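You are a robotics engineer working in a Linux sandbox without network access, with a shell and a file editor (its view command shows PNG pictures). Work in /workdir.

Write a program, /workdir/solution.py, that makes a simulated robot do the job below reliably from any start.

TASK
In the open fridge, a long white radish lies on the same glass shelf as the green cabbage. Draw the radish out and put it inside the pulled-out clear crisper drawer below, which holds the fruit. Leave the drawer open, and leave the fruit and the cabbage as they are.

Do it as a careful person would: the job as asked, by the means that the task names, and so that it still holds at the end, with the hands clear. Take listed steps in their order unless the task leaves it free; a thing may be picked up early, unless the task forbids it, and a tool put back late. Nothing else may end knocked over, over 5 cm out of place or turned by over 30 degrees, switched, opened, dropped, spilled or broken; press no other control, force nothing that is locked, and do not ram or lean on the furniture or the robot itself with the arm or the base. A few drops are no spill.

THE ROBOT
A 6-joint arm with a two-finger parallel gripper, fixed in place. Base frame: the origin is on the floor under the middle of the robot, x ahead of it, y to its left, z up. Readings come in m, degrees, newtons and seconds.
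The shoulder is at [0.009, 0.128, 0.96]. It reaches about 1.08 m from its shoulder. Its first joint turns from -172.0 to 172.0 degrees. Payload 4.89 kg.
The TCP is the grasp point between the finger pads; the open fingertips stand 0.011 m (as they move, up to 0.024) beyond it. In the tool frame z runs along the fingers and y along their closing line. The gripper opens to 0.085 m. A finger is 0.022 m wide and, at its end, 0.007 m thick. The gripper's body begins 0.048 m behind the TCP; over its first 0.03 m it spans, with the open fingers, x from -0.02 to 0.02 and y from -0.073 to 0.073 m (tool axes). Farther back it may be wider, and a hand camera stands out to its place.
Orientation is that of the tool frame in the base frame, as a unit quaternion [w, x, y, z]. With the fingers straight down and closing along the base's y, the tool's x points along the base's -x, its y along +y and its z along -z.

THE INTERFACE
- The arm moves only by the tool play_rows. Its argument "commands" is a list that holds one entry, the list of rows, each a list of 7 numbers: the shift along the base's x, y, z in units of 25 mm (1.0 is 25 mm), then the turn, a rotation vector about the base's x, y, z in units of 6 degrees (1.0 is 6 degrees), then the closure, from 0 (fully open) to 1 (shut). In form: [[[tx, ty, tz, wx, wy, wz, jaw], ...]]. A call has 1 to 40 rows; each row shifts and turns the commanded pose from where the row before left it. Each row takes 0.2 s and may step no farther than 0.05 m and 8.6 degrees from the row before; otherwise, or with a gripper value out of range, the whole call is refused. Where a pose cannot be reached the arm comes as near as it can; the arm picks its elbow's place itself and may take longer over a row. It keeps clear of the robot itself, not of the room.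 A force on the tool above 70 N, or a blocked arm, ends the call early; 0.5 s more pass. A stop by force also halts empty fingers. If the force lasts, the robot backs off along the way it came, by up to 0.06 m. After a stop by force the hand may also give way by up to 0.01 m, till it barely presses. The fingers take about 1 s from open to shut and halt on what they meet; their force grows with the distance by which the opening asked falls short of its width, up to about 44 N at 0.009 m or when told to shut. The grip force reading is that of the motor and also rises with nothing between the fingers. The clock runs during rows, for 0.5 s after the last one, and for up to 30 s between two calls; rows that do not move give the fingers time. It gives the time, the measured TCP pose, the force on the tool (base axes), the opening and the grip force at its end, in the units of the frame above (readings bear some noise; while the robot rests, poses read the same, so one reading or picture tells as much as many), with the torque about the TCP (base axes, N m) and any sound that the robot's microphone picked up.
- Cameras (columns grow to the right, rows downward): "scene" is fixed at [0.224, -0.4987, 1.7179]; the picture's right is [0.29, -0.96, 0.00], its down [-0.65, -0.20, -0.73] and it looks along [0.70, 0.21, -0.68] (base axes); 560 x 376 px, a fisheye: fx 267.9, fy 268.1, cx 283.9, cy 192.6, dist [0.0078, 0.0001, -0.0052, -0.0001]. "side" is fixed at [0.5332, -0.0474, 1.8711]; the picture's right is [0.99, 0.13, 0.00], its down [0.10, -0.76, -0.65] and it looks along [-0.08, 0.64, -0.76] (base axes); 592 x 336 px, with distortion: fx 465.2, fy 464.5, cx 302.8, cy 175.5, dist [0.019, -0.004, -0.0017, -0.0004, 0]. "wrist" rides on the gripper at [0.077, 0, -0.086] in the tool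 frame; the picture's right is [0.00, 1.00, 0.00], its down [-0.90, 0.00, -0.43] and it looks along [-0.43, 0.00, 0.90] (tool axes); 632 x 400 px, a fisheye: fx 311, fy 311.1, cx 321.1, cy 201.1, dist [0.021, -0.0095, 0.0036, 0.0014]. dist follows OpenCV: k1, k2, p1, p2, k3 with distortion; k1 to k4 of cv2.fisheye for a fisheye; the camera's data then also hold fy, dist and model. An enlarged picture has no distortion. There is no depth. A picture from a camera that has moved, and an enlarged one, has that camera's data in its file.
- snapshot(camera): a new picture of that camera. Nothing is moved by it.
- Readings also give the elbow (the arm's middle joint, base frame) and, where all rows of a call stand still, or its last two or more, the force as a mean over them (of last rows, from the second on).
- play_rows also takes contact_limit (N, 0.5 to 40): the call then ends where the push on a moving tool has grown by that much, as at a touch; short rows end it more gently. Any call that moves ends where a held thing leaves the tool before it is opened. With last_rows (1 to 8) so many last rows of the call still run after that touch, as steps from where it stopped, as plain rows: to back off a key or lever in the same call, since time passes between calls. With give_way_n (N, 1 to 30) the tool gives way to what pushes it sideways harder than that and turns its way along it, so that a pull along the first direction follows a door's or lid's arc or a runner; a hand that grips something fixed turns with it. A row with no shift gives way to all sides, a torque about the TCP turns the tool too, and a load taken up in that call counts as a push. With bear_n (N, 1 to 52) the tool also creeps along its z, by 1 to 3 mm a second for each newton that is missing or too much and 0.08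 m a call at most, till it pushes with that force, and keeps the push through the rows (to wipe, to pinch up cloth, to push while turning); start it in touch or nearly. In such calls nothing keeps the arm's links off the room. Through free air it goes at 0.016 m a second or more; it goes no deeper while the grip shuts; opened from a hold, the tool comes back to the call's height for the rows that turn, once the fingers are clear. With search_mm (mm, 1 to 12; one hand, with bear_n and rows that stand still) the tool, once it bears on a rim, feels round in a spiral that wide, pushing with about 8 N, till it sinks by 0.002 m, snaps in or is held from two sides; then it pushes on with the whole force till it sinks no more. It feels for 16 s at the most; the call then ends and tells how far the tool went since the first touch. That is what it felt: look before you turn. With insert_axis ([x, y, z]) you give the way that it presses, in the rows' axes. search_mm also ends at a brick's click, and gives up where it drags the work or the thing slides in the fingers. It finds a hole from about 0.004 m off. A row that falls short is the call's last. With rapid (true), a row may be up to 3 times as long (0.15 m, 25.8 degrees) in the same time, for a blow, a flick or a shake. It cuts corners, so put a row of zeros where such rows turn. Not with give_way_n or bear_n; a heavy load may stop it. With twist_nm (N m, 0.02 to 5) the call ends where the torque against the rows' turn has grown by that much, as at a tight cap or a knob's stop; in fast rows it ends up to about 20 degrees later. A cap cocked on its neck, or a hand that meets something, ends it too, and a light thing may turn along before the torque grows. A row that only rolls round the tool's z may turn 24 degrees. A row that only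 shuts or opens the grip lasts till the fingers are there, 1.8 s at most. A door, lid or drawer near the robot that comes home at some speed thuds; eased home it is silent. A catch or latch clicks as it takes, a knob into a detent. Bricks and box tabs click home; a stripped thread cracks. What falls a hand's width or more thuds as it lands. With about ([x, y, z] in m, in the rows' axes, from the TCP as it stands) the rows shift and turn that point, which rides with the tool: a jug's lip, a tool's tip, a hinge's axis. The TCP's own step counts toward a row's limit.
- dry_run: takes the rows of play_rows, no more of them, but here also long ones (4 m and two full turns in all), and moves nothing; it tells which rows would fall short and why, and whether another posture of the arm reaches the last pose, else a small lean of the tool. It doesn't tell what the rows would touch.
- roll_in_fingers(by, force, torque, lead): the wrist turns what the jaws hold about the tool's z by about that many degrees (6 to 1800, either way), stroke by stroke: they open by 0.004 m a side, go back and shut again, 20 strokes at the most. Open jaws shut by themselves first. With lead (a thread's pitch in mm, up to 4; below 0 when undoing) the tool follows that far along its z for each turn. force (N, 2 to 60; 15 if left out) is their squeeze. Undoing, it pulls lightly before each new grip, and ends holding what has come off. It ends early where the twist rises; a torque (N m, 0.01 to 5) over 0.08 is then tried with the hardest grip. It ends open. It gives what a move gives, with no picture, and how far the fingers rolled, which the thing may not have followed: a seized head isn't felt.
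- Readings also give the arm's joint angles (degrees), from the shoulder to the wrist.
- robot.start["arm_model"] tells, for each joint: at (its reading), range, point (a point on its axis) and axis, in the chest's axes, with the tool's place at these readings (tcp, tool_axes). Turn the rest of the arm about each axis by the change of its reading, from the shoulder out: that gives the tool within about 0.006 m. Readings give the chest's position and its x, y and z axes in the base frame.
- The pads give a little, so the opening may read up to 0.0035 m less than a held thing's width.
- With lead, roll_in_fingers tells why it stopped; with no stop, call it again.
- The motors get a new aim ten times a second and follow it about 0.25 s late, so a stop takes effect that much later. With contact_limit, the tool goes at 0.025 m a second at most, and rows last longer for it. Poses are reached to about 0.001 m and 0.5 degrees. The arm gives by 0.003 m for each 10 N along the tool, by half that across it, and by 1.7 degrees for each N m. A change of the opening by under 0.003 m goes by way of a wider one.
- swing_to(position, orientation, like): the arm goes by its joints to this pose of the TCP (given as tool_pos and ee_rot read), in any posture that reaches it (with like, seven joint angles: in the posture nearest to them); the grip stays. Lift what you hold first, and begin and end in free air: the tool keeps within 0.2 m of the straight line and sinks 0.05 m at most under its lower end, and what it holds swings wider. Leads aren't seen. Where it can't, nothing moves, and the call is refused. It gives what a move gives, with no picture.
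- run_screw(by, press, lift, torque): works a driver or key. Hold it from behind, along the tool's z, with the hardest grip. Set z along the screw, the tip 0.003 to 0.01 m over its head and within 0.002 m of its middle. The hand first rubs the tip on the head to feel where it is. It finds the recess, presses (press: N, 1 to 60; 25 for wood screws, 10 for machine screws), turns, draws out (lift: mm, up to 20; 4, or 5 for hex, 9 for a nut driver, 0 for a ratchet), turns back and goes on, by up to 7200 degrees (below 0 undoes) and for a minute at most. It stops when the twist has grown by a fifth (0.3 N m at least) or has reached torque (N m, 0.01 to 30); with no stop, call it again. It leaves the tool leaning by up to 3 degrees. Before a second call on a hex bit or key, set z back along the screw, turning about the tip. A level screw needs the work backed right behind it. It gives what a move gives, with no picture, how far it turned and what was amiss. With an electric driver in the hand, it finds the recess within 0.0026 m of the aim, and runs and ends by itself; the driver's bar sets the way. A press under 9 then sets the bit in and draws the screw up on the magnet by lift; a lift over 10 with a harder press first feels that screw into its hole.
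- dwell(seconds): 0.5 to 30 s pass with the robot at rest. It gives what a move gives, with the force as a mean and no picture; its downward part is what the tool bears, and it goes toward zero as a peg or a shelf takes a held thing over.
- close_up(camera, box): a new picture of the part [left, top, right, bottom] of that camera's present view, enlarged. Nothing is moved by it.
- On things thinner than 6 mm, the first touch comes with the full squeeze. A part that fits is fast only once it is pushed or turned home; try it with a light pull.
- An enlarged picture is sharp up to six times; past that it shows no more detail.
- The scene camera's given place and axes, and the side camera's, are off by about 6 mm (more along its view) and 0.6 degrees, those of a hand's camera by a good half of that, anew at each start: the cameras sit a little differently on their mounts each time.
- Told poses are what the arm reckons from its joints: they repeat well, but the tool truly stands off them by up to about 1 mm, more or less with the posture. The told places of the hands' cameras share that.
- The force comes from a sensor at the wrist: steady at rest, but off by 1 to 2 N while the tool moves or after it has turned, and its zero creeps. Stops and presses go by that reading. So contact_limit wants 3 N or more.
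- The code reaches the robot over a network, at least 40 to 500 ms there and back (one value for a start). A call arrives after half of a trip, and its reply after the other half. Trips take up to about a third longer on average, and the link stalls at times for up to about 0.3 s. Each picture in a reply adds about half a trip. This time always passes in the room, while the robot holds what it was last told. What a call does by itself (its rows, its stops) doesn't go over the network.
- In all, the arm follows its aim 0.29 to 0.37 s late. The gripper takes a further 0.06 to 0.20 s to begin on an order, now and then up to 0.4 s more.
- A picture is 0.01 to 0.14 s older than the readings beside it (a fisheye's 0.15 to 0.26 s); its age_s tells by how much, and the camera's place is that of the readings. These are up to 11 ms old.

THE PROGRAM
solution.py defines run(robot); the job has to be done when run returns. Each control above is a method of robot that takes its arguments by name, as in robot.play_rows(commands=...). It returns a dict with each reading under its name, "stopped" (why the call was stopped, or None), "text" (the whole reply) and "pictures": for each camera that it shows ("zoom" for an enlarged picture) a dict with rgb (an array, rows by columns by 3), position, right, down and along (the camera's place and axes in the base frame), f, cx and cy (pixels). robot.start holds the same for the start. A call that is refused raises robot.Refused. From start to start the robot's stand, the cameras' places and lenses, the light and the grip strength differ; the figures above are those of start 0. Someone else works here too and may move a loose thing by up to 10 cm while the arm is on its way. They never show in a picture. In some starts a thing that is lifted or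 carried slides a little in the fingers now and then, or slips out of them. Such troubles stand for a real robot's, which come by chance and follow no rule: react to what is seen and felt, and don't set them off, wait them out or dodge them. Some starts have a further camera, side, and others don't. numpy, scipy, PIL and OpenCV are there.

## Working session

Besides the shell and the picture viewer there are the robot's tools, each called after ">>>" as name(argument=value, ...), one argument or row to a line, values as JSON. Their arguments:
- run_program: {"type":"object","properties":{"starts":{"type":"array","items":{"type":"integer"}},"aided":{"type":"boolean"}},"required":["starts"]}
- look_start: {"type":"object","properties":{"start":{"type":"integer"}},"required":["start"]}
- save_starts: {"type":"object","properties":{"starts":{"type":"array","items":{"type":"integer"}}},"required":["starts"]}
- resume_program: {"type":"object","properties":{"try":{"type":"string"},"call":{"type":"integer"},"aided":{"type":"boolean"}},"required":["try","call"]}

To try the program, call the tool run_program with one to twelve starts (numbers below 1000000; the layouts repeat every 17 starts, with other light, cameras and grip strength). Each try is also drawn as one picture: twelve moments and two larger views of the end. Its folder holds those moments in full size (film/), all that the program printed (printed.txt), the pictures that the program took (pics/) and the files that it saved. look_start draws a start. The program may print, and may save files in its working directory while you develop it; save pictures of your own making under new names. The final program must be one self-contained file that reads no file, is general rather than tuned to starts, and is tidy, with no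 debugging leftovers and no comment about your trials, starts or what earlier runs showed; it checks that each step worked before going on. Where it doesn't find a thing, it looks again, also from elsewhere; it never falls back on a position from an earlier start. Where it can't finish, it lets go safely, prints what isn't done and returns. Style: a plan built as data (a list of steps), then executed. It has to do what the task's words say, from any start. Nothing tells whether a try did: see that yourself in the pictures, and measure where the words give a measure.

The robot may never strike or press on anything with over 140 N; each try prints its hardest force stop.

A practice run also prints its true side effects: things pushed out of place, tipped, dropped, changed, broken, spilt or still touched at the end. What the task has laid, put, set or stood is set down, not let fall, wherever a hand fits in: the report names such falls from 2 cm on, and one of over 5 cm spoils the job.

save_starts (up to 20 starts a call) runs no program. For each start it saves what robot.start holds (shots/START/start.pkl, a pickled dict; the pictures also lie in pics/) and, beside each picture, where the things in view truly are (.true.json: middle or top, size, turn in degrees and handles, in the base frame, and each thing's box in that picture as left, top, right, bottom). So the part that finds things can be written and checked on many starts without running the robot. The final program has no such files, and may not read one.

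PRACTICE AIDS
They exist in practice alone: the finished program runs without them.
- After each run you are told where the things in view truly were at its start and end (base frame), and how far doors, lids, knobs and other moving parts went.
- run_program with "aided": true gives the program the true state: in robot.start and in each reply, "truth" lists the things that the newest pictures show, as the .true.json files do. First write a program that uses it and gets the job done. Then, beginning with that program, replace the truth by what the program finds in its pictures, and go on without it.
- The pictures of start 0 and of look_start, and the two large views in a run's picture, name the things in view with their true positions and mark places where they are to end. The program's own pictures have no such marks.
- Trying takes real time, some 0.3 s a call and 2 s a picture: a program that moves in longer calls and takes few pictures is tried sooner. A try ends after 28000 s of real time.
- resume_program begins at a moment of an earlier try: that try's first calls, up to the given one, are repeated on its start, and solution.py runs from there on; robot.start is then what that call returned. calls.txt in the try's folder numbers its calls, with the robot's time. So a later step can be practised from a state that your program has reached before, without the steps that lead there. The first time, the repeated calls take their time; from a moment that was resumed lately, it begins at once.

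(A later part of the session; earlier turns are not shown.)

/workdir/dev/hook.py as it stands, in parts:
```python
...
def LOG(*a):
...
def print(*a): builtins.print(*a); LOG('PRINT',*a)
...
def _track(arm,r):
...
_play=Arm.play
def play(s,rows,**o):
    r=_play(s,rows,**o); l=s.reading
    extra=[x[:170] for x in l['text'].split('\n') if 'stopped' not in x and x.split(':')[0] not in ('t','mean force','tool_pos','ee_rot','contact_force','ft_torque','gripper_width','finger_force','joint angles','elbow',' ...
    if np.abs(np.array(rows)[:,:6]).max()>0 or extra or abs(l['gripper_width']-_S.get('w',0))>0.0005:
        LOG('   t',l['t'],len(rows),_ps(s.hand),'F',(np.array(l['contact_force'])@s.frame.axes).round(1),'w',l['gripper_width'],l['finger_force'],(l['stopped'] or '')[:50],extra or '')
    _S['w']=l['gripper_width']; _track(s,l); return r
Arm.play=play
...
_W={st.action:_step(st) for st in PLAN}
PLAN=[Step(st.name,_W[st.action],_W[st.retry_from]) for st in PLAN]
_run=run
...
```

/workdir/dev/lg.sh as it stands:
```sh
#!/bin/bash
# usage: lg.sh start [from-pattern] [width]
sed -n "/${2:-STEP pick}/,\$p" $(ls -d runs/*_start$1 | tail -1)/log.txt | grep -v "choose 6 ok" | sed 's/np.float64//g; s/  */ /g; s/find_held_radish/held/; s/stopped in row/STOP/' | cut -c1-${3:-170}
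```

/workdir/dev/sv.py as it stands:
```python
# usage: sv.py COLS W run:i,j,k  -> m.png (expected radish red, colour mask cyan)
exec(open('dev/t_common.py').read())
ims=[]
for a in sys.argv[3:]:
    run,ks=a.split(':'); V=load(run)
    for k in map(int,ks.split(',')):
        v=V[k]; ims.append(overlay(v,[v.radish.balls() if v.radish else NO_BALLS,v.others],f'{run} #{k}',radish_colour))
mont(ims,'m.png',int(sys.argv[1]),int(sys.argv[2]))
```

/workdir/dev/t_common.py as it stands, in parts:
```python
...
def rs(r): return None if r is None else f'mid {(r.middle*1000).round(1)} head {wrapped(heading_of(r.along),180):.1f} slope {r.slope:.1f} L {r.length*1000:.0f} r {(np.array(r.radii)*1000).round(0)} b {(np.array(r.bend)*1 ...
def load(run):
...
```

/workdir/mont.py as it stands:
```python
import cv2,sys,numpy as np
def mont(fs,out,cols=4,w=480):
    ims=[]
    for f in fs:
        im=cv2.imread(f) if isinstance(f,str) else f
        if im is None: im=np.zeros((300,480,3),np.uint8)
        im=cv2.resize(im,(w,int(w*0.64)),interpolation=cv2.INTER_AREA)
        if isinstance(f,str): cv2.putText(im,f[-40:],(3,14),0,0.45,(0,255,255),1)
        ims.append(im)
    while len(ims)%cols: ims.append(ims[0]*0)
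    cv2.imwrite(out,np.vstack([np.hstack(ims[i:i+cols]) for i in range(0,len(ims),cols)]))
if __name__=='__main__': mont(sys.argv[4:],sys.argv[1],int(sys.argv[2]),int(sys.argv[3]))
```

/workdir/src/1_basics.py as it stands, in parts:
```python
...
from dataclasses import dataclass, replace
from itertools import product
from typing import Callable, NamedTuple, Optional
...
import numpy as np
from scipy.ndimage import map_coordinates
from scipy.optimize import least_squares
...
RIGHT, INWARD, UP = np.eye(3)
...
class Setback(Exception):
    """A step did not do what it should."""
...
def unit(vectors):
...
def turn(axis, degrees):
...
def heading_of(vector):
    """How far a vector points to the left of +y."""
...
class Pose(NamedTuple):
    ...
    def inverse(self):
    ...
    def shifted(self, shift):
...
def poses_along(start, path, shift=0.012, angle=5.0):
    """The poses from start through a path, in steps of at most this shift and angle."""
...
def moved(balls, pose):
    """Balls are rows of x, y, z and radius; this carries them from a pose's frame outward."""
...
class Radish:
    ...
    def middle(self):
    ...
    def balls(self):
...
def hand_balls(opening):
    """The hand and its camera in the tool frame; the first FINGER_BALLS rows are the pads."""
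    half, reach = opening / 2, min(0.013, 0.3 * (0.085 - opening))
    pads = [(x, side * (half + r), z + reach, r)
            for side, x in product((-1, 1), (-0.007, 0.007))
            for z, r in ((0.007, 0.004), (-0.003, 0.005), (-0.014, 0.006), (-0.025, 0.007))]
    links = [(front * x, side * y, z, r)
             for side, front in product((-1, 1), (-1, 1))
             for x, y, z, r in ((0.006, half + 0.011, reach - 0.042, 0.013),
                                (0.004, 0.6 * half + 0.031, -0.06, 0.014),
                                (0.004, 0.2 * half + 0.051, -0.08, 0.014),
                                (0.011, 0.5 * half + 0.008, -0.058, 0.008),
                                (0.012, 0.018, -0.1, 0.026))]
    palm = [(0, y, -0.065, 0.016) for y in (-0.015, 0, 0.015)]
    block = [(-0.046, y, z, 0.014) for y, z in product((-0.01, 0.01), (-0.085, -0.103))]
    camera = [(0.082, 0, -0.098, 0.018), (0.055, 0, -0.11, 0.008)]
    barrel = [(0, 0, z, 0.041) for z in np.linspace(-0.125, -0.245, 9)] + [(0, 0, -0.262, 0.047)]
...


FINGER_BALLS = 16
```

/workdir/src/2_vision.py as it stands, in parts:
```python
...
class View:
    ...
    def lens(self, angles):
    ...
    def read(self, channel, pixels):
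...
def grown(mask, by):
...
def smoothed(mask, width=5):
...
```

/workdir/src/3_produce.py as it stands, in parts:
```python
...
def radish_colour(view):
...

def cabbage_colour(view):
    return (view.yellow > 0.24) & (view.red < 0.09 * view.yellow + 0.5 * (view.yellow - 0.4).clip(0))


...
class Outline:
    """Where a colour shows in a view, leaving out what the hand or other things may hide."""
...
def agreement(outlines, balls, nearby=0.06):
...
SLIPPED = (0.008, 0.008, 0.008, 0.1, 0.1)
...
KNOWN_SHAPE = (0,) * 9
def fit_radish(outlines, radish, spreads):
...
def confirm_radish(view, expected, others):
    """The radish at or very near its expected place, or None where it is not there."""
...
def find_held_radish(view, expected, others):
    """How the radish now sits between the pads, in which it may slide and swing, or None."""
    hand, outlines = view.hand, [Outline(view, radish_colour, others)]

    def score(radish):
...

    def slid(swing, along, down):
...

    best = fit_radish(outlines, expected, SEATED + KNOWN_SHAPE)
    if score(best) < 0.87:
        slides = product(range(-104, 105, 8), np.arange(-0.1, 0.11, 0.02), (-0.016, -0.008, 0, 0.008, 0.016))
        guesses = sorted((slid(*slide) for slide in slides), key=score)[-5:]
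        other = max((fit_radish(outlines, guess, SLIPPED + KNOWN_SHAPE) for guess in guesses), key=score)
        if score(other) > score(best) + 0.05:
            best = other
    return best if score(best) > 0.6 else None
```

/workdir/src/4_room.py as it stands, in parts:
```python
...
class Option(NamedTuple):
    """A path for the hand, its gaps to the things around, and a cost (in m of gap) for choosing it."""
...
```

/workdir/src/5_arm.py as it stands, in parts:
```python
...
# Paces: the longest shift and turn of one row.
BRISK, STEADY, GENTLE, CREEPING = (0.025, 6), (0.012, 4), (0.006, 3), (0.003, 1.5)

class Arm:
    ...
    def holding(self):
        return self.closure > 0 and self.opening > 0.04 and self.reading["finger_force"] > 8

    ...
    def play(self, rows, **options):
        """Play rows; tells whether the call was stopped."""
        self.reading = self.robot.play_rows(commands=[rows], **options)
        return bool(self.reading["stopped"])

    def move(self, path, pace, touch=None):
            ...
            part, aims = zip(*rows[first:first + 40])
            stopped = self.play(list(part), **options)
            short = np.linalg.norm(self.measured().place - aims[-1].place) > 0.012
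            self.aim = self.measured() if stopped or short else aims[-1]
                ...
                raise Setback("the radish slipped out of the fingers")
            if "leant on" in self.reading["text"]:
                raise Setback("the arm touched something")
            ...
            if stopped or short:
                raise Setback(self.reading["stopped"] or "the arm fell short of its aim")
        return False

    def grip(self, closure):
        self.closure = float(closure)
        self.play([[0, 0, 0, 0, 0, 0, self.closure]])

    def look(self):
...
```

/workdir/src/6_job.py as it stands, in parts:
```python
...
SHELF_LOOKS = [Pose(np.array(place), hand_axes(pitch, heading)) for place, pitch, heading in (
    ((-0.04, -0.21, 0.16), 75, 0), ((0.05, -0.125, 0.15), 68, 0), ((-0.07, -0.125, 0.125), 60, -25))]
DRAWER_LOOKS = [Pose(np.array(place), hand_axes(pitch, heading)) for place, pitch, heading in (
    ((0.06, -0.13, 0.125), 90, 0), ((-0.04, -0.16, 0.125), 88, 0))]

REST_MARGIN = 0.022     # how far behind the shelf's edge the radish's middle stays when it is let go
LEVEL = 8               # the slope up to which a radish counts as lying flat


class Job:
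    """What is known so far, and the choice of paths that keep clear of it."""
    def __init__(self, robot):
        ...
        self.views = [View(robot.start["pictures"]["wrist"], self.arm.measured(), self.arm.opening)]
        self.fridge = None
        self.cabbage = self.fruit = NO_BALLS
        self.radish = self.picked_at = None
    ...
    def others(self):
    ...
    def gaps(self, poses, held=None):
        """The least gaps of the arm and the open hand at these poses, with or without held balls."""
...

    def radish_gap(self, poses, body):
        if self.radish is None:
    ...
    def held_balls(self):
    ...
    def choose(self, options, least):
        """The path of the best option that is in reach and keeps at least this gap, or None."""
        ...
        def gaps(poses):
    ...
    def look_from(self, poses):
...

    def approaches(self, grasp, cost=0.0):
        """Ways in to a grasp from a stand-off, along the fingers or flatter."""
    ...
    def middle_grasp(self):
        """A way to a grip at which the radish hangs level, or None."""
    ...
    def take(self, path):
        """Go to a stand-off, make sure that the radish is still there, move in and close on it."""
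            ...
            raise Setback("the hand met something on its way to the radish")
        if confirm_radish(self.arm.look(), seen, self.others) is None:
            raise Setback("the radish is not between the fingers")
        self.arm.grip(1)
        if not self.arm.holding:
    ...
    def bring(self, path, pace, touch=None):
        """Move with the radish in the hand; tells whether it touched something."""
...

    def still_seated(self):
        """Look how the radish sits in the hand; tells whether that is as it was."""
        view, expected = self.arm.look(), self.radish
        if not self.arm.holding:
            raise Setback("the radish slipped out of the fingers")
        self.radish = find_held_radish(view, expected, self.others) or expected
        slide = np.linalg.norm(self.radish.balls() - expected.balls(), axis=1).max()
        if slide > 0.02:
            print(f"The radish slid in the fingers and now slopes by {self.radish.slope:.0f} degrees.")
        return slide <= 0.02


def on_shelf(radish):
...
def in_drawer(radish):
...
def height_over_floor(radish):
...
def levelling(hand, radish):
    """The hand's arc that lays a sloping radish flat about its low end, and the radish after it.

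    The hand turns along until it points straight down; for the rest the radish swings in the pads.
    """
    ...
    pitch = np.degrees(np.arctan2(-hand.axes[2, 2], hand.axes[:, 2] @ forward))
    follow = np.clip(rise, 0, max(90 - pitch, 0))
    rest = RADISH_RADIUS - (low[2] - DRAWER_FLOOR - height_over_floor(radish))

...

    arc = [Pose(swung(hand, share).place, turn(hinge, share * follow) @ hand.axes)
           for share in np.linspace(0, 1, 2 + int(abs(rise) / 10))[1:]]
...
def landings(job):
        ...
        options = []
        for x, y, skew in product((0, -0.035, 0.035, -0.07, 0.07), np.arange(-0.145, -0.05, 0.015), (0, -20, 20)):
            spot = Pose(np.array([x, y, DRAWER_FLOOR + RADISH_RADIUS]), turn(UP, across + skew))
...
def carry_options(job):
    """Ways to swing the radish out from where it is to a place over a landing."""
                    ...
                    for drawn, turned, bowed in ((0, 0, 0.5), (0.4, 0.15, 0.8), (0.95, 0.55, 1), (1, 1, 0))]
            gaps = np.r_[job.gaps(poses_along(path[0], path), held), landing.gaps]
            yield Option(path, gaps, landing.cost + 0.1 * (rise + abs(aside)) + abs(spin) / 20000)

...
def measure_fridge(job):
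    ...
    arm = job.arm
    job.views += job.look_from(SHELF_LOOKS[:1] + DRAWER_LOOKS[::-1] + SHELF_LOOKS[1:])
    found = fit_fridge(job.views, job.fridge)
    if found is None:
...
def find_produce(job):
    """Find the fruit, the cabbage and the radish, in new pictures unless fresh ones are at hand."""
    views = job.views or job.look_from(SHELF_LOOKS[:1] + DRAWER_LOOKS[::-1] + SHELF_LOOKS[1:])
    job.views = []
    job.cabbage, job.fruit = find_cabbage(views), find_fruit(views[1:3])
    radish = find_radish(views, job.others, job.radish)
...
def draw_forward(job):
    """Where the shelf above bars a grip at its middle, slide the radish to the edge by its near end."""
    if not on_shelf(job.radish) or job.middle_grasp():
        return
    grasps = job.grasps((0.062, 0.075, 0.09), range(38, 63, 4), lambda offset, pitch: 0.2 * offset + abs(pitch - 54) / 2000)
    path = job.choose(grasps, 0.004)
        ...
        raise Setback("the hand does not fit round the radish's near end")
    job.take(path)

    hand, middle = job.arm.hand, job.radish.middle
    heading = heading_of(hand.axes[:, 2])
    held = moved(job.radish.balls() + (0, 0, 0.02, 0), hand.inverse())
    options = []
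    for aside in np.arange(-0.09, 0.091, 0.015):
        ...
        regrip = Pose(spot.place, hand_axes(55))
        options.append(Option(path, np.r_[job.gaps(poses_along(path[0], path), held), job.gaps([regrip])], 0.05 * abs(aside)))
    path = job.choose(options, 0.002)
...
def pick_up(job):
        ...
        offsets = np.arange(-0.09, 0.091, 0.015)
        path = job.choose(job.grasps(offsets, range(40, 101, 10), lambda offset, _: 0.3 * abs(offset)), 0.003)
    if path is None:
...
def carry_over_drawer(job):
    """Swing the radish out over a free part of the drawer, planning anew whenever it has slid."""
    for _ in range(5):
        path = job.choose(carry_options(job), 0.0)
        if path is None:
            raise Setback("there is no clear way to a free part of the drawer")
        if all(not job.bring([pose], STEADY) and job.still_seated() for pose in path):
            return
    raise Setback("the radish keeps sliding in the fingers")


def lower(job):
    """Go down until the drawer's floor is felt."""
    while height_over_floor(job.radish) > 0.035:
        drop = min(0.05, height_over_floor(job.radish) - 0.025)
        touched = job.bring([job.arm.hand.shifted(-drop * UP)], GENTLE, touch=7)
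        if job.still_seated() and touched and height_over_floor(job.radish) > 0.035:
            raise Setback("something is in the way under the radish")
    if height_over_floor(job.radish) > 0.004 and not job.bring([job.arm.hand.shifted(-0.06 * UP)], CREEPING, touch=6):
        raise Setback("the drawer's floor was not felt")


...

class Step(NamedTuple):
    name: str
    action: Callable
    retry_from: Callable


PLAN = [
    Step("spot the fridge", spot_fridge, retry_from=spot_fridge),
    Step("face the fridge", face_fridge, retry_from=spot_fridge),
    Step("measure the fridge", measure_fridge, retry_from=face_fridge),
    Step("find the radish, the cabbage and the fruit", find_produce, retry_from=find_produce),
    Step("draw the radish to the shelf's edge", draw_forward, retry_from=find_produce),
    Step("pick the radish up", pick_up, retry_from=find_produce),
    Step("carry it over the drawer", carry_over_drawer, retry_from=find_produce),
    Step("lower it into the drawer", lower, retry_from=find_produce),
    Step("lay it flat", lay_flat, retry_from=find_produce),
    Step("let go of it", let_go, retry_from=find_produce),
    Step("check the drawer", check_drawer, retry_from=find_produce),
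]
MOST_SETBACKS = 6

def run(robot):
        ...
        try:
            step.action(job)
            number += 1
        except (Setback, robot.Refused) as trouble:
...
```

View /workdir/m.png

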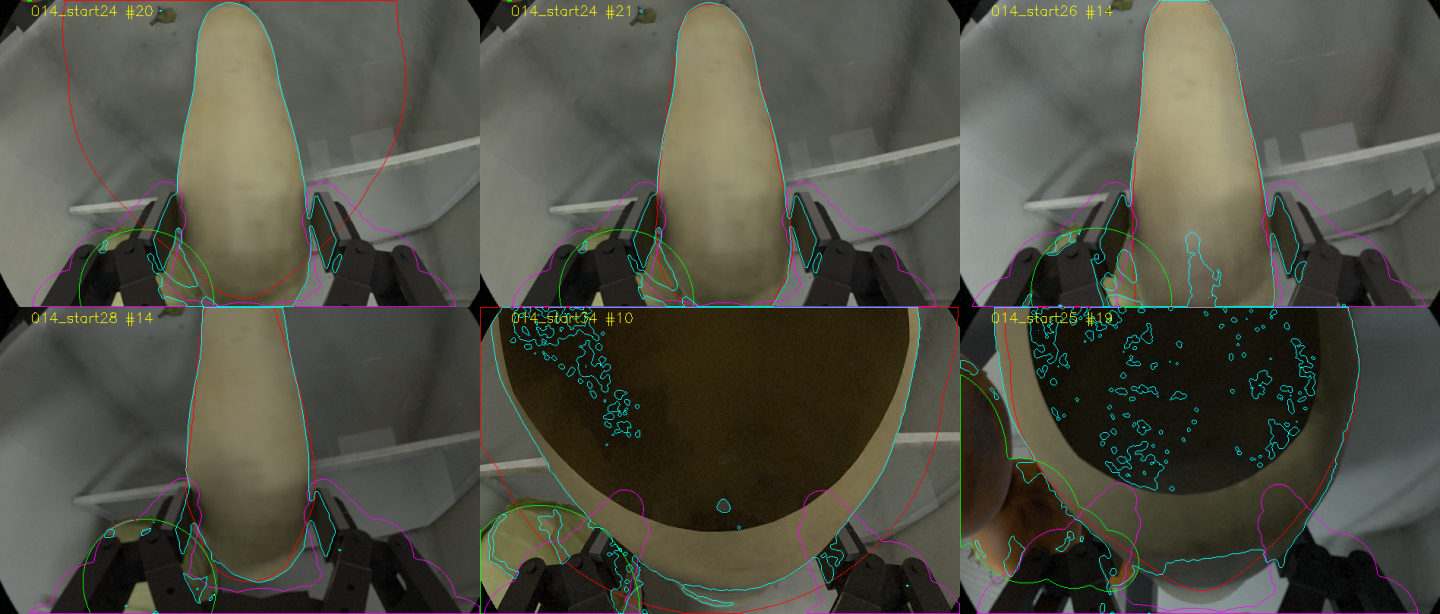

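```bash
cd /workdir && python - <<'E'
import re
p='src/1_basics.py'; s=open(p).read()
s=s.replace("from scipy.ndimage import map_coordinates","from scipy.ndimage import binary_fill_holes, map_coordinates")
s=s.replace('"""The hand and its camera in the tool frame; the first FINGER_BALLS rows are the pads."""','"""The hand and its camera in the tool frame."""')
s=s.replace("FINGER_BALLS = 16\n\n\n","")
open(p,'w').write(s)
p='src/3_produce.py'; s=open(p).read()
s=s.replace('''def cabbage_colour(view):''','''def held_radish_colour(view):
    """The radish's colour with the dark patch that shows in it where it is very near the lens."""
    coloured = smoothed(radish_colour(view), 7) | grown(view.black, 4)
    coloured[0] = True
    return binary_fill_holes(coloured)


def cabbage_colour(view):''')
s=s.replace("hand, outlines = view.hand, [Outline(view, radish_colour, others)]","hand, outlines = view.hand, [Outline(view, held_radish_colour, others)]")
s=s.replace("(-0.016, -0.008, 0, 0.008, 0.016))","np.arange(-0.03, 0.031, 0.01))")
open(p,'w').write(s)
E
cat > dev/t5.py <<'E'
# held views vs truth from the log
exec(open('dev/t_common.py').read())
import re
from multiprocessing import Pool
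def one(run):
    V=load(run); T=None; out=[]
    for l in open(f'runs/{run}/log.txt'):
        m=re.search(r'TRUE white radish \[(.*?)\] \((.*?), (.*?)\)',l)
        if m: T=(np.array(m[1].split(),float)/1000,float(m[3]))
        m=re.search(r'find_held_radish #(\d+)',l)
        if m and T is not None:
            v=V[int(m[1])]; t0=time.time(); r=find_held_radish(v,v.radish,v.others); dt=time.time()-t0
            if r is None: out.append((run,m[1],None)); continue
            sc=agreement([Outline(v,held_radish_colour,v.others)],r.balls())
            out.append((run,m[1],((r.middle-T[0])*1000).round(0),round(r.slope),T[1],round(sc,2),round(1000*np.linalg.norm(r.balls()-v.radish.balls(),axis=1).max()),round(dt,1)))
    return out
runs=sys.argv[1:] or [d[5:] for d in sorted(glob.glob('runs/01[2-9]*'))]
R=sum(Pool(8).map(one,runs),[])
ok=[r for r in R if r[2] is not None]
print(len(R),'none',len(R)-len(ok),'score pct',np.percentile([r[5] for r in ok],[0,5,50]))
for r in R:
    if r[2] is None or np.abs(r[2]).max()>12 or abs(r[3]-r[4])>6 or r[5]<0.88 or r[6]>12: print(*r)
E
nproc; OMP_NUM_THREADS=1 python dev/t5.py
```

```text
2
170 none 1 score pct [0.76  0.904 0.96 ]
014_start24 20 [-5. -4.  2.] 84 79.0 0.97 213 5.6
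014_start24 35 [-3. -1. -5.] 77 69.0 0.95 4 0.3
014_start24 36 [-4. -3. -6.] 76 67.0 0.97 2 0.2
014_start24 37 [-4. -3. -5.] 75 66.0 0.96 2 0.1
014_start24 38 [-4. -3. -5.] 74 66.0 0.96 1 0.1
014_start24 56 [10.  0.  1.] 1 2.0 0.98 56 2.7
014_start26 13 [-4. -2. -4.] 78 73.0 0.94 185 5.5
014_start26 20 [-14.   3.  -1.] 4 18.0 0.98 111 5.0
014_start27 16 [ -3.   4. -30.] 20 6.0 0.86 74 3.5
014_start27 17 [-4.  4. -9.] 5 6.0 0.83 1 3.0
014_start27 18 [-4.  4. -8.] 6 6.0 0.87 1 0.2
014_start28 13 [-3.  1. -5.] 76 66.0 0.96 212 5.0
014_start28 14 [-3.  0. -6.] 87 66.0 0.95 2 0.2
014_start28 15 [-2. -1. -8.] 87 66.0 0.94 2 0.1
014_start28 16 [-2.  1. -7.] 86 64.0 0.95 1 0.1
014_start28 17 [-2. -0. -7.] 85 64.0 0.94 1 0.2
014_start28 18 [-2. -1. -8.] 84 64.0 0.94 2 0.1
014_start28 28 [-5. -6. 22.] 65 54.0 0.93 4 0.2
014_start28 29 [-7.  1. 20.] 64 51.0 0.92 5 0.1
014_start28 30 [-5.  3. 18.] 63 51.0 0.93 4 0.2
014_start28 31 [-5.  4. 18.] 61 49.0 0.92 5 0.1
014_start28 32 [ 8.  7. 12.] 18 11.0 0.94 7 0.2
014_start28 46 [-0.  4. -2.] 1 10.0 0.98 3 0.1
014_start28 47 [ 1.  5. -2.] 2 10.0 0.98 1 0.1
014_start28 48 [ 0.  3. -2.] 2 10.0 0.98 1 0.1
014_start28 49 [-4.  2.  6.] 5 10.0 0.93 14 0.1
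014_start29 11 [-0. -6.  1.] 6 2.0 0.93 21 0.3
014_start29 12 [-1. -5. -4.] 3 2.0 0.96 13 0.3
014_start29 14 [ 7.  7. 25.] 9 29.0 0.86 47 6.1
014_start29 15 [-15. -11.  -3.] 33 29.0 0.93 87 4.7
014_start29 16 [ 7. -6.  9.] 16 30.0 0.85 45 1.8
014_start29 17 [11. -2. 21.] 12 30.0 0.9 48 1.2
014_start29 18 [-6.  0.  9.] 5 17.0 0.97 28 0.1
014_start30 14 None
014_start30 15 [-8.  2. 10.] 2 23.0 0.76 5 3.3
014_start30 16 [-8.  2. 11.] 2 23.0 0.8 2 2.9
014_start30 17 [-9. -0. 17.] 4 27.0 0.87 7 0.1
014_start30 18 [-4.  2.  7.] 5 15.0 0.97 7 0.1
014_start30 19 [-3.  4.  1.] 1 6.0 0.91 19 0.1
014_start32 18 [ -2.  -5. -12.] 8 4.0 0.98 27 5.7
014_start32 19 [  2.  -8. -16.] 9 1.0 0.97 40 4.1
```

```bash
cd /workdir && sed -i 's/radish_colour))/held_radish_colour))/' dev/sv.py && python dev/sv.py 4 380 014_start29:13,14,15,17 014_start30:13,14,16,17 014_start27:15,16 014_start32:18,19; for s in 29 30; do dev/lg.sh $s "STEP carry" 120 | grep -v "choose\|confirm\|held\|STEP" | head -22; done
```

```text
 t 67.0 1 [-1. -2. 52.] p57 h-7 F [2.3 1.6 0.2] w 0.0708 38.6 
 t 69.6 4 [ -7. -47. 50.] p57 h-19 F [ 0.8 2.9 -4.8] w 0.0708 38.1 
 TRUE white radish [ 1. -30. 37.] (-150.0, 2)
 t 73.3 9 [ -15. -108. 49.] p57 h-52 F [ 1.3 1.9 -7.8] w 0.0708 37.7 
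 TRUE white radish [ -1. -99. 26.] (178.0, 29)
 t 78.2 10 [ -16. -114. 49.] p57 h-90 F [ 2.5 1.5 -8.9] w 0.0708 37.9 
 TRUE white radish [ -0. -116. 26.] (140.0, 29)
 t 83.0 9 [ -17. -114. -3.] p57 h-90 F [-0.8 0.1 -1.1] w 0.0708 38.1 
 TRUE white radish [ -1. -116. -26.] (140.0, 30)
 t 87.9 9 [ -18. -114. -55.] p57 h-90 F [ 0.3 0.4 -2.2] w 0.0708 38.2 
 TRUE white radish [ -3. -116. -78.] (140.0, 30)
 t 92.1 7 [ -20. -114. -92.] p57 h-90 F [-1.5 -0.5 -0.2] w 0.0708 38.0 
 TRUE white radish [ -3. -116. -112.] (140.0, 17)
 t 97.1 21 [ -20. -113. -120.] p57 h-90 F [0.2 0.6 1.3] w 0.0708 37.8 STOP 13: the force on the tool changed b 
 TRUE white radish [ -2. -115. -134.] (139.0, 2)
 t 99.8 1 [ -20. -113. -120.] p57 h-90 F [0.6 0.6 0.6] w 0.0852 0.1 
 TRUE white radish [ -2. -114. -134.] (139.0, 0)
 t 103.8 14 [ -64. -113. -52.] p57 h-90 F [-0.5 -0.4 -0.3] w 0.0852 0.1 
 t 107.9 16 [ 59. -131. 125.] p90 h0 F [-3.4 -2.5 -1.8] w 0.0852 0.1 
 t 110.8 5 [ -41. -161. 126.] p88 h0 F [-2.5 -1.6 -1.3] w 0.0852 0.1 
 t 113.3 3 [ -41. -211. 160.] p75 h0 F [-3.5 -0.8 -1.5] w 0.0852 0.0 
 find_radish #22 mid [ -2. -112. -136.] head -88 slope 1 hf 0 0.9
 t 82.8 1 [ 3. 4. 49.] p57 h-7 F [-0.1 -0.1 -8.4] w 0.0719 24.0 
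 t 86.3 4 [ -2. -42. 48.] p57 h-19 F [ 0. 0.4 -8.1] w 0.0719 23.7 
 TRUE white radish [ 5. -29. 43.] (-150.0, 3)
 t 90.8 9 [ -9. -108. 50.] p57 h-52 F [ 0.4 -1.6 -10.4] w 0.0713 21.6 
 TRUE white radish [ 4. -101. 35.] (176.0, 22)
 t 96.6 10 [ -10. -114. 50.] p57 h-90 F [ 0.4 0.8 -10.1] w 0.0713 22.1 
 TRUE white radish [ 5. -116. 35.] (138.0, 23)
 t 101.9 9 [ -11. -113. -1.] p57 h-90 F [ 0.2 0.5 -8.1] w 0.0713 21.7 
 TRUE white radish [ 4. -115. -16.] (138.0, 23)
 t 107.2 9 [ -11. -112. -51.] p57 h-90 F [ 0.3 -0.1 -7.8] w 0.0708 21.2 
 TRUE white radish [ 4. -115. -71.] (138.0, 27)
 t 112.8 8 [ -12. -111. -99.] p57 h-90 F [-0.6 0.1 -5.3] w 0.0708 21.3 
 TRUE white radish [ 5. -114. -116.] (138.0, 15)
 t 117.5 21 [ -12. -111. -114.] p57 h-90 F [ 0.1 -0.3 -7.8] w 0.0708 21.0 STOP 7: the force on the tool changed by 
 TRUE white radish [ 5. -114. -130.] (137.0, 6)
 t 120.5 1 [ -12. -111. -113.] p57 h-90 F [ 0. 0. -0.3] w 0.0851 0.1 
 TRUE white radish [ 1. -112. -135.] (137.0, 2)
 t 125.0 14 [ -56. -111. -45.] p57 h-90 F [ 0.1 -0.1 -0.2] w 0.0851 0.0 
 t 129.7 16 [ 59. -129. 126.] p90 h0 F [-0.4 -0.6 2.6] w 0.0851 0.1 
 t 133.7 5 [ -40. -159. 126.] p88 h0 F [-0.4 -0.2 2.2] w 0.0851 0.0 
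 t 137.3 3 [ -40. -210. 161.] p75 h0 F [-0.9 -0.5 2.4] w 0.0851 0.0 
 find_radish #22 mid [ 2. -111. -137.] head -90 slope 1 hf -1 0.96
```

View /workdir/m.png

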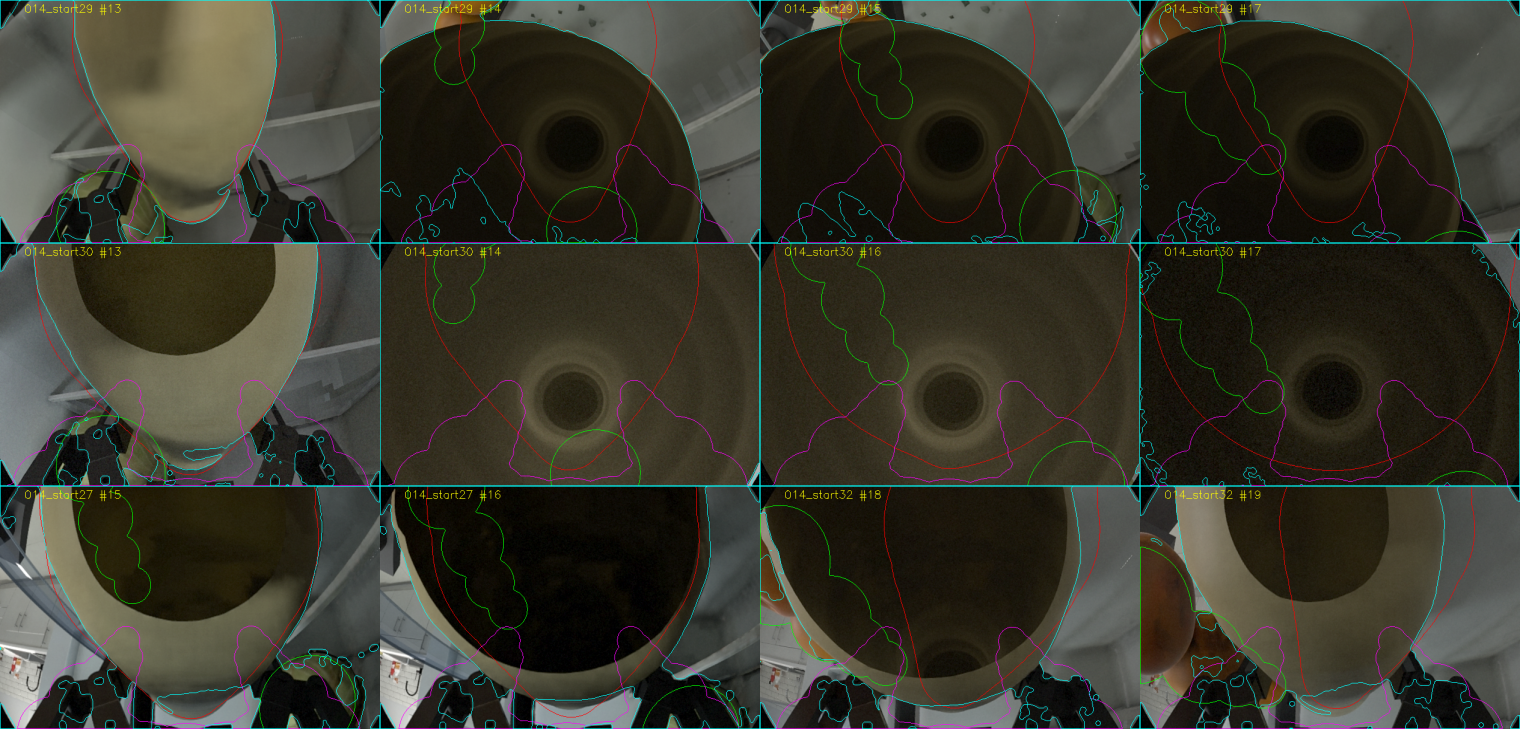

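```bash
cd /workdir && cp -r src src_v1 && python - <<'E'
def sub(p, pairs):
    s=open(p).read()
    for a,b in pairs:
        assert s.count(a)==1,(p,a,s.count(a))
        s=s.replace(a,b)
    open(p,'w').write(s)

sub('src/3_produce.py',[('''    """How the radish now sits between the pads, in which it may slide and swing, or None."""
    hand, outlines = view.hand, [Outline(view, held_radish_colour, others)]
''','''    """How the radish now sits between the pads, in which it may slide and swing.

    Gives None where the picture does not tell, as when a level radish fills most of it.
    """
    hand, outlines = view.hand, [Outline(view, held_radish_colour, others)]
    if outlines[0].hits.mean() > 0.62:
        return None
'''),
('''    if score(best) < 0.87:
        slides = product(range(-104, 105, 8), np.arange(-0.1, 0.11, 0.02), np.arange(-0.03, 0.031, 0.01))
        guesses = sorted((slid(*slide) for slide in slides), key=score)[-5:]
        other = max((fit_radish(outlines, guess, SLIPPED + KNOWN_SHAPE) for guess in guesses), key=score)
        if score(other) > score(best) + 0.05:
            best = other
    return best if score(best) > 0.6 else None
''','''    if score(best) > 0.87:
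        return best
    slides = product(range(-104, 105, 8), np.arange(-0.1, 0.11, 0.02), np.arange(-0.03, 0.031, 0.01))
    guesses = sorted((slid(*slide) for slide in slides), key=score)[-6:]
    other = max((fit_radish(outlines, guess, SLIPPED + KNOWN_SHAPE) for guess in guesses), key=score)
    return other if score(other) > np.clip(score(best) + 0.2, 0.72, 0.9) else None
''')])

sub('src/5_arm.py',[
("BRISK, STEADY, GENTLE, CREEPING = (0.025, 6), (0.012, 4), (0.006, 3), (0.003, 1.5)",
 "BRISK, STEADY, GENTLE, SLOW, CREEPING = (0.025, 6), (0.012, 4), (0.006, 3), (0.003, 1.5), (0.002, 1)"),
("return self.closure > 0 and self.opening > 0.04 and self.reading[\"finger_force\"] > 8",
 "return self.closure > 0 and self.opening > 0.03"),
('''        """Play rows; tells whether the call was stopped."""
        self.reading = self.robot.play_rows(commands=[rows], **options)
        return bool(self.reading["stopped"])
''','''        """Play rows and give the reply. Fingers that are still closing get the time to finish."""
        reply = self.reading = self.robot.play_rows(commands=[rows], **options)
        if self.holding and reply["finger_force"] < 8:
            self.reading = self.robot.play_rows(commands=[[self.still_row()] * 5])
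        return reply

    def still_row(self):
        return [0, 0, 0, 0, 0, 0, self.closure]
'''),
('''            stopped = self.play(list(part), **options)
''','''            reply = self.play(list(part), **options)
            stopped = reply["stopped"]
'''),
('''if "leant on" in self.reading["text"]:''','''if "leant on" in reply["text"]:'''),
('''raise Setback(self.reading["stopped"] or''','''raise Setback(stopped or'''),
('''        self.closure = float(closure)
        self.play([[0, 0, 0, 0, 0, 0, self.closure]])''','''        self.closure = float(closure)
        self.play([self.still_row()])'''),
('''        self.play([[0, 0, 0, 0, 0, 0, self.closure]])
        picture''','''        self.play([self.still_row()])
        picture'''),
])

sub('src/1_basics.py',[("from itertools import product","from itertools import cycle, product")])

sub('src/6_job.py',[
('''
REST_MARGIN = 0.022     # how far behind the shelf's edge the radish's middle stays when it is let go
LEVEL = 8               # the slope up to which a radish counts as lying flat
''','''SIDESTEPS = [(0, 0, 0), (0.02, -0.02, 0), (-0.025, -0.01, -0.01)]

REST_MARGIN = 0.016     # how far behind the shelf's edge the radish's middle stays when it is let go
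LEVEL = 8               # the slope up to which a radish counts as lying flat
STEEP = 75              # the pitch up to which the hand turns along with a radish that it lays flat
NEAR_FLOOR = 0.035      # the height from which the drawer's floor is felt for
'''),
('''        self.fridge = None
''','''        self.sidesteps = cycle(SIDESTEPS)
        self.fridge = None
'''),
('''    def radish_gap(self''','''    def gaps_along(self, path, held):
        """The gaps on a path from here; what is touching now counts only where the path comes nearer."""
        hand = self.arm.hand
        return self.gaps(poses_along(hand, path), held) - np.minimum(self.gaps([hand], held) - 0.01, 0)

    def radish_gap(self'''),
('''    def approaches(self''','''    def survey(self):
        """Five views, the second and third of the drawer, from other places than the last time."""
        sidestep = next(self.sidesteps)
        looks = SHELF_LOOKS[:1] + DRAWER_LOOKS[::-1] + SHELF_LOOKS[1:]
        return self.look_from([pose.shifted(sidestep) for pose in looks])

    def approaches(self'''),
('''        if confirm_radish(self.arm.look(), seen, self.others) is None:
            raise Setback("the radish is not between the fingers")
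''',''),
('''    def still_seated(self):
        """Look how the radish sits in the hand; tells whether that is as it was."""
        view, expected = self.arm.look(), self.radish
        if not self.arm.holding:
            raise Setback("the radish slipped out of the fingers")
        self.radish = find_held_radish(view, expected, self.others) or expected
        slide = np.linalg.norm(self.radish.balls() - expected.balls(), axis=1).max()
        if slide > 0.02:
            print(f"The radish slid in the fingers and now slopes by {self.radish.slope:.0f} degrees.")
        return slide <= 0.02
''','''    def touch_down(self):
        """Creep down until something bears the radish; tells how far that was."""
        before = self.arm.hand
        if not self.bring([before.shifted(-0.06 * UP)], CREEPING, touch=6):
            raise Setback("the drawer's floor was not felt")
        return before.place[2] - self.arm.hand.place[2]

    def look_at_held(self):
        """Look how the radish sits in the hand; tells how far it has moved there."""
        view, expected = self.arm.look(), self.radish
        if not self.arm.holding:
            raise Setback("the radish slipped out of the fingers")
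        self.radish = find_held_radish(view, expected, self.others) or expected
        return np.linalg.norm(self.radish.balls() - expected.balls(), axis=1).max()

    def still_seated(self):
        if self.look_at_held() < 0.02:
            return True
        print(f"The radish slid in the fingers and now slopes by {self.radish.slope:.0f} degrees.")
        return False
'''),
('''    The hand turns along until it points straight down; for the rest the radish swings in the pads.''',
 '''    The hand turns along until it is steep; for the rest the radish swings in the pads.'''),
('''    follow = np.clip(rise, 0, max(90 - pitch, 0))
''','''    leeway = max(STEEP - pitch, 0)
'''),
('''turn(hinge, share * follow) @ hand.axes)''','''turn(hinge, np.clip(share * rise, 0, leeway)) @ hand.axes)'''),
('''        for x, y, skew in product((0, -0.035, 0.035, -0.07, 0.07), np.arange(-0.145, -0.05, 0.015), (0, -20, 20)):''',
 '''        for x, y, skew in product(np.linspace(-0.075, 0.075, 7), np.arange(-0.145, -0.05, 0.015), (0, -20, 20)):'''),
('''            gaps = np.r_[job.gaps(poses_along(path[0], path), held), landing.gaps]
''','''            gaps = np.r_[job.gaps_along(path, held), landing.gaps]
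'''),
('''    job.views += job.look_from(SHELF_LOOKS[:1] + DRAWER_LOOKS[::-1] + SHELF_LOOKS[1:])
''','''    job.views += job.survey()
'''),
('''    views = job.views or job.look_from(SHELF_LOOKS[:1] + DRAWER_LOOKS[::-1] + SHELF_LOOKS[1:])
    job.views = []
''','''    views, job.views = job.views or job.survey(), []
'''),
('''    """Where the shelf above bars a grip at its middle, slide the radish to the edge by its near end."""
    if not on_shelf(job.radish) or job.middle_grasp():
        return
''','''    """Slide the radish by its near end until its middle is just behind the shelf's edge."""
'''),
('''    held = moved(job.radish.balls() + (0, 0, 0.02, 0), hand.inverse())
    options = []''','''    held, options = job.held_balls(), []'''),
('''        options.append(Option(path, np.r_[job.gaps(poses_along(path[0], path), held), job.gaps([regrip])], 0.05 * abs(aside)))''',
 '''        options.append(Option(path, np.r_[job.gaps_along(path, held), job.gaps([regrip])], 0.05 * abs(aside)))'''),
('''    job.take(path)

    hand, middle''','''    job.take(path)
    if job.look_at_held() > 0.015:
        raise Setback("the radish does not sit in the fingers as planned")

    hand, middle'''),
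("range(40, 101, 10)","range(50, 101, 10)"),
('''    for _ in range(5):
        path = job.choose(carry_options(job), 0.0)
        if path is None:
            raise Setback("there is no clear way to a free part of the drawer")
        if all(not job.bring([pose], STEADY) and job.still_seated() for pose in path):
            return
    raise Setback("the radish keeps sliding in the fingers")
''','''    for _ in range(6):
        path = job.choose(carry_options(job), -0.005)
        if path is None:
            raise Setback("there is no clear way to a free part of the drawer")
        legs = path[:2], path[2:3], path[3:]
        if all(not job.bring(leg, STEADY, touch=20) and job.still_seated() for leg in legs):
            return
        job.look_at_held()
    raise Setback("the radish keeps sliding in the fingers or catching on something")
'''),
('''    while height_over_floor(job.radish) > 0.035:
        drop = min(0.05, height_over_floor(job.radish) - 0.025)
        touched = job.bring([job.arm.hand.shifted(-drop * UP)], GENTLE, touch=7)
        if job.still_seated() and touched and height_over_floor(job.radish) > 0.035:
            raise Setback("something is in the way under the radish")
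    if height_over_floor(job.radish) > 0.004 and not job.bring([job.arm.hand.shifted(-0.06 * UP)], CREEPING, touch=6):
        raise Setback("the drawer's floor was not felt")
''','''    touches = 0
    while height_over_floor(job.radish) > NEAR_FLOOR:
        if touches > 2:
            raise Setback("something is in the way under the radish")
        drop = min(0.05, height_over_floor(job.radish) - NEAR_FLOOR + 0.01)
        touches += job.bring([job.arm.hand.shifted(-drop * UP)], GENTLE, touch=7)
        job.still_seated()
    job.touch_down()
'''),
('''    for _ in range(5):
        job.still_seated()
        if job.radish.slope < LEVEL and height_over_floor(job.radish) < 0.008:
            job.set_down = True
            return
        arc, _ = levelling(job.arm.hand, job.radish)
        job.bring(arc + [arc[-1].shifted(-0.02 * UP)], CREEPING, touch=7)
''','''    for _ in range(12):
        job.look_at_held()
        if job.radish.slope > LEVEL:
            arc, _ = levelling(job.arm.hand, job.radish)
            if job.gaps(arc).min() < -0.02:
                raise Setback("there is no room to lay the radish flat")
            job.bring(arc, SLOW, touch=7)
        elif job.touch_down() < 0.004:
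            job.set_down = True
            return
'''),
('''class Step(NamedTuple):
    name: str
    action: Callable
    retry_from: Callable
''','''def middle_is_barred(job):
    """Whether the shelf above keeps the hand from the radish's middle."""
    return on_shelf(job.radish) and job.middle_grasp() is None


def needs_placing(job):
    """A radish inside the drawer stays once it has been set down, or where the hand cannot get at it."""
    return not in_drawer(job.radish) or not (job.set_down or job.middle_grasp() is None)


def is_holding(job):
    return job.arm.holding


class Step(NamedTuple):
    name: str
    action: Callable
    retry_from: Callable = find_produce
    only_if: Optional[Callable] = None
'''),
('''measure_fridge, retry_from=face_fridge),''','''measure_fridge, retry_from=measure_fridge),'''),
('''find_produce, retry_from=find_produce),''','''find_produce),'''),
('''draw_forward, retry_from=find_produce),''','''draw_forward, only_if=middle_is_barred),'''),
('''pick_up, retry_from=find_produce),''','''pick_up, only_if=needs_placing),'''),
('''carry_over_drawer, retry_from=find_produce),''','''carry_over_drawer, only_if=is_holding),'''),
('''lower, retry_from=find_produce),''','''lower, only_if=is_holding),'''),
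('''lay_flat, retry_from=find_produce),''','''lay_flat, only_if=is_holding),'''),
('''let_go, retry_from=find_produce),''','''let_go),'''),
('''check_drawer, retry_from=find_produce),''','''check_drawer),'''),
("MOST_SETBACKS = 6","MOST_SETBACKS = 8"),
('''            step.action(job)
            number += 1''','''            if step.only_if is None or step.only_if(job):
                step.action(job)
            number += 1'''),
])
sub('dev/hook.py',[("PLAN=[Step(st.name,_W[st.action],_W[st.retry_from]) for st in PLAN]","PLAN=[Step(st.name,_W[st.action],_W[st.retry_from],st.only_if) for st in PLAN]"),
("r=_play(s,rows,**o); l=s.reading","r=l=_play(s,rows,**o)\n    if l is not s.reading: LOG('   (settled to w',s.reading['gripper_width'],s.reading['finger_force'],')')"),
("_track(s,l); return r","_track(s,s.reading); return r")])
E
cat > dev/t6.py <<'E'
# plan the carry for toppled radishes, for several robot stands
exec(open('dev/t_common.py').read())
class FA:
    def reaches(s,p): return True
def ps(h):
    f=unit(np.cross(h.axes[:,1],UP)); return f'{(h.place*1000).round(0)} p{np.degrees(np.arctan2(-h.axes[2,2],h.axes[:,2]@f)):.0f} h{heading_of(f):.0f}'
for run,k in (('014_start24',20),('014_start26',13),('014_start28',13),('014_start24',46),('014_start25',11)):
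    v=load(run)[k]; r=find_held_radish(v,v.radish,v.others) or v.radish; print(run,k,rs(r))
    for sh in ((-0.01,-0.82),(0.09,-0.82),(-0.01,-0.67),(0.09,-0.67)):
        j=Job.__new__(Job); j.arm=FA(); j.arm.hand=v.hand; j.arm.shoulder=np.r_[sh,-0.2]; j.cabbage=v.others[:1]; j.fruit=v.others[1:]; j.radish=r
        t=time.time(); o=max(carry_options(j),key=lambda o:o.merit)
        print('  ',sh,round(o.gaps.min()*1000),o.gaps.argmin(),len(o.gaps),[ps(p) for p in o.path[::3]],round(time.time()-t,1))
E
python dev/t6.py
```

```text
014_start24 20 mid [  1.3 -49.6 -36.1] head 17.4 slope 83.6 L 268 r [21. 36. 33. 31. 22.] b [ 1.  4. -1.]
   (-0.01, -0.82) 11 31 44 ['[ -5. -54.  55.] p59 h-19', '[ -58. -126.   55.] p59 h-90'] 1.0
   (0.09, -0.82) 9 22 44 ['[ -5. -54.  55.] p59 h-19', '[ -58. -126.   55.] p59 h-90'] 1.0
   (-0.01, -0.67) 13 4 44 ['[ -5. -54.  55.] p59 h-19', '[ -33. -126.   55.] p59 h-90'] 1.0
   (0.09, -0.67) 11 31 44 ['[ -5. -54.  55.] p59 h-19', '[ -58. -126.   55.] p59 h-90'] 0.9
014_start26 13 mid [  3.4 -42.7 -14.2] head 4.4 slope 77.5 L 267 r [21. 37. 33. 31. 22.] b [ 2.  4. -1.]
   (-0.01, -0.82) 10 4 44 ['[ -3. -48.  47.] p58 h-19', '[ -47. -126.   47.] p58 h-90'] 1.0
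   (0.09, -0.82) 10 4 44 ['[ -3. -48.  47.] p58 h-19', '[ -47. -126.   47.] p58 h-90'] 1.0
   (-0.01, -0.67) 10 4 44 ['[ -3. -48.  47.] p58 h-19', '[ -47. -126.   47.] p58 h-90'] 1.0
   (0.09, -0.67) 10 4 44 ['[ -3. -48.  47.] p58 h-19', '[ -47. -126.   47.] p58 h-90'] 1.0
014_start28 13 mid [ -3.2 -59.1 -49.6] head -5.0 slope 76.2 L 267 r [21. 37. 34. 32. 21.] b [ 2.  3. -1.]
   (-0.01, -0.82) 8 29 44 ['[ -5. -48.  72.] p57 h-19', '[ -51. -124.   72.] p57 h-90'] 1.0
   (0.09, -0.82) 8 29 44 ['[ -5. -48.  72.] p57 h-19', '[ -51. -124.   72.] p57 h-90'] 1.0
   (-0.01, -0.67) 8 29 44 ['[ -5. -48.  72.] p57 h-19', '[ -26. -124.   72.] p57 h-90'] 1.0
   (0.09, -0.67) 8 29 44 ['[ -5. -48.  72.] p57 h-19', '[ -51. -124.   72.] p57 h-90'] 0.9
014_start24 46 mid [ -2.5 -50.7 -28.7] head -5.1 slope 71.6 L 268 r [21. 36. 33. 31. 22.] b [ 1.  4. -1.]
   (-0.01, -0.82) 10 4 44 ['[ -2. -51. -28.] p50 h-7', '[ -23. -112.  -28.] p50 h-70'] 0.9
   (0.09, -0.82) 10 4 44 ['[ -2. -51. -28.] p50 h-7', '[ -23. -112.  -28.] p50 h-70'] 1.0
   (-0.01, -0.67) 10 4 44 ['[ -2. -51. -28.] p50 h-7', '[ -23. -112.  -28.] p50 h-70'] 1.0
   (0.09, -0.67) 10 4 44 ['[ -2. -51. -28.] p50 h-7', '[ -23. -112.  -28.] p50 h-70'] 0.9
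014_start25 11 mid [ 8.5 10.6 47.2] head -5.9 slope 0.9 L 267 r [20. 36. 34. 32. 21.] b [ 1.  3. -1.]
   (-0.01, -0.82) 13 4 44 ['[ 7. -0. 48.] p57 h-6', '[ -11. -114.   48.] p57 h-90'] 1.0
   (0.09, -0.82) 13 4 44 ['[ 7. -0. 48.] p57 h-6', '[ -11. -114.   48.] p57 h-90'] 1.0
   (-0.01, -0.67) 13 4 44 ['[ 7. -0. 48.] p57 h-6', '[ -11. -114.   48.] p57 h-90'] 1.0
   (0.09, -0.67) 13 4 44 ['[ 7. -0. 48.] p57 h-6', '[ -11. -114.   48.] p57 h-90'] 0.9
```

```bash
cd /workdir && cat > dev/sub.py <<'E'
def sub(p, pairs):
    s=open(p).read()
    for a,b in pairs:
        assert s.count(a)==1,(p,a,s.count(a))
        s=s.replace(a,b)
    open(p,'w').write(s)
E
python - <<'E'
import sys; sys.path.insert(0,'dev')
from sub import sub
sub('src/6_job.py',[('''        legs = path[:2], path[2:3], path[3:]
        if all(not job.bring(leg, STEADY, touch=20) and job.still_seated() for leg in legs):
            return
        job.look_at_held()
''','''        for leg in (path[:2], path[2:3], path[3:]):
            touched = job.bring(leg, STEADY, touch=20)
            if not job.still_seated() or touched:
                break
        else:
            return
''')])
E
cat src/*.py dev/hook.py > solution.py && python -c "import solution"
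```

```text
(no output)
```

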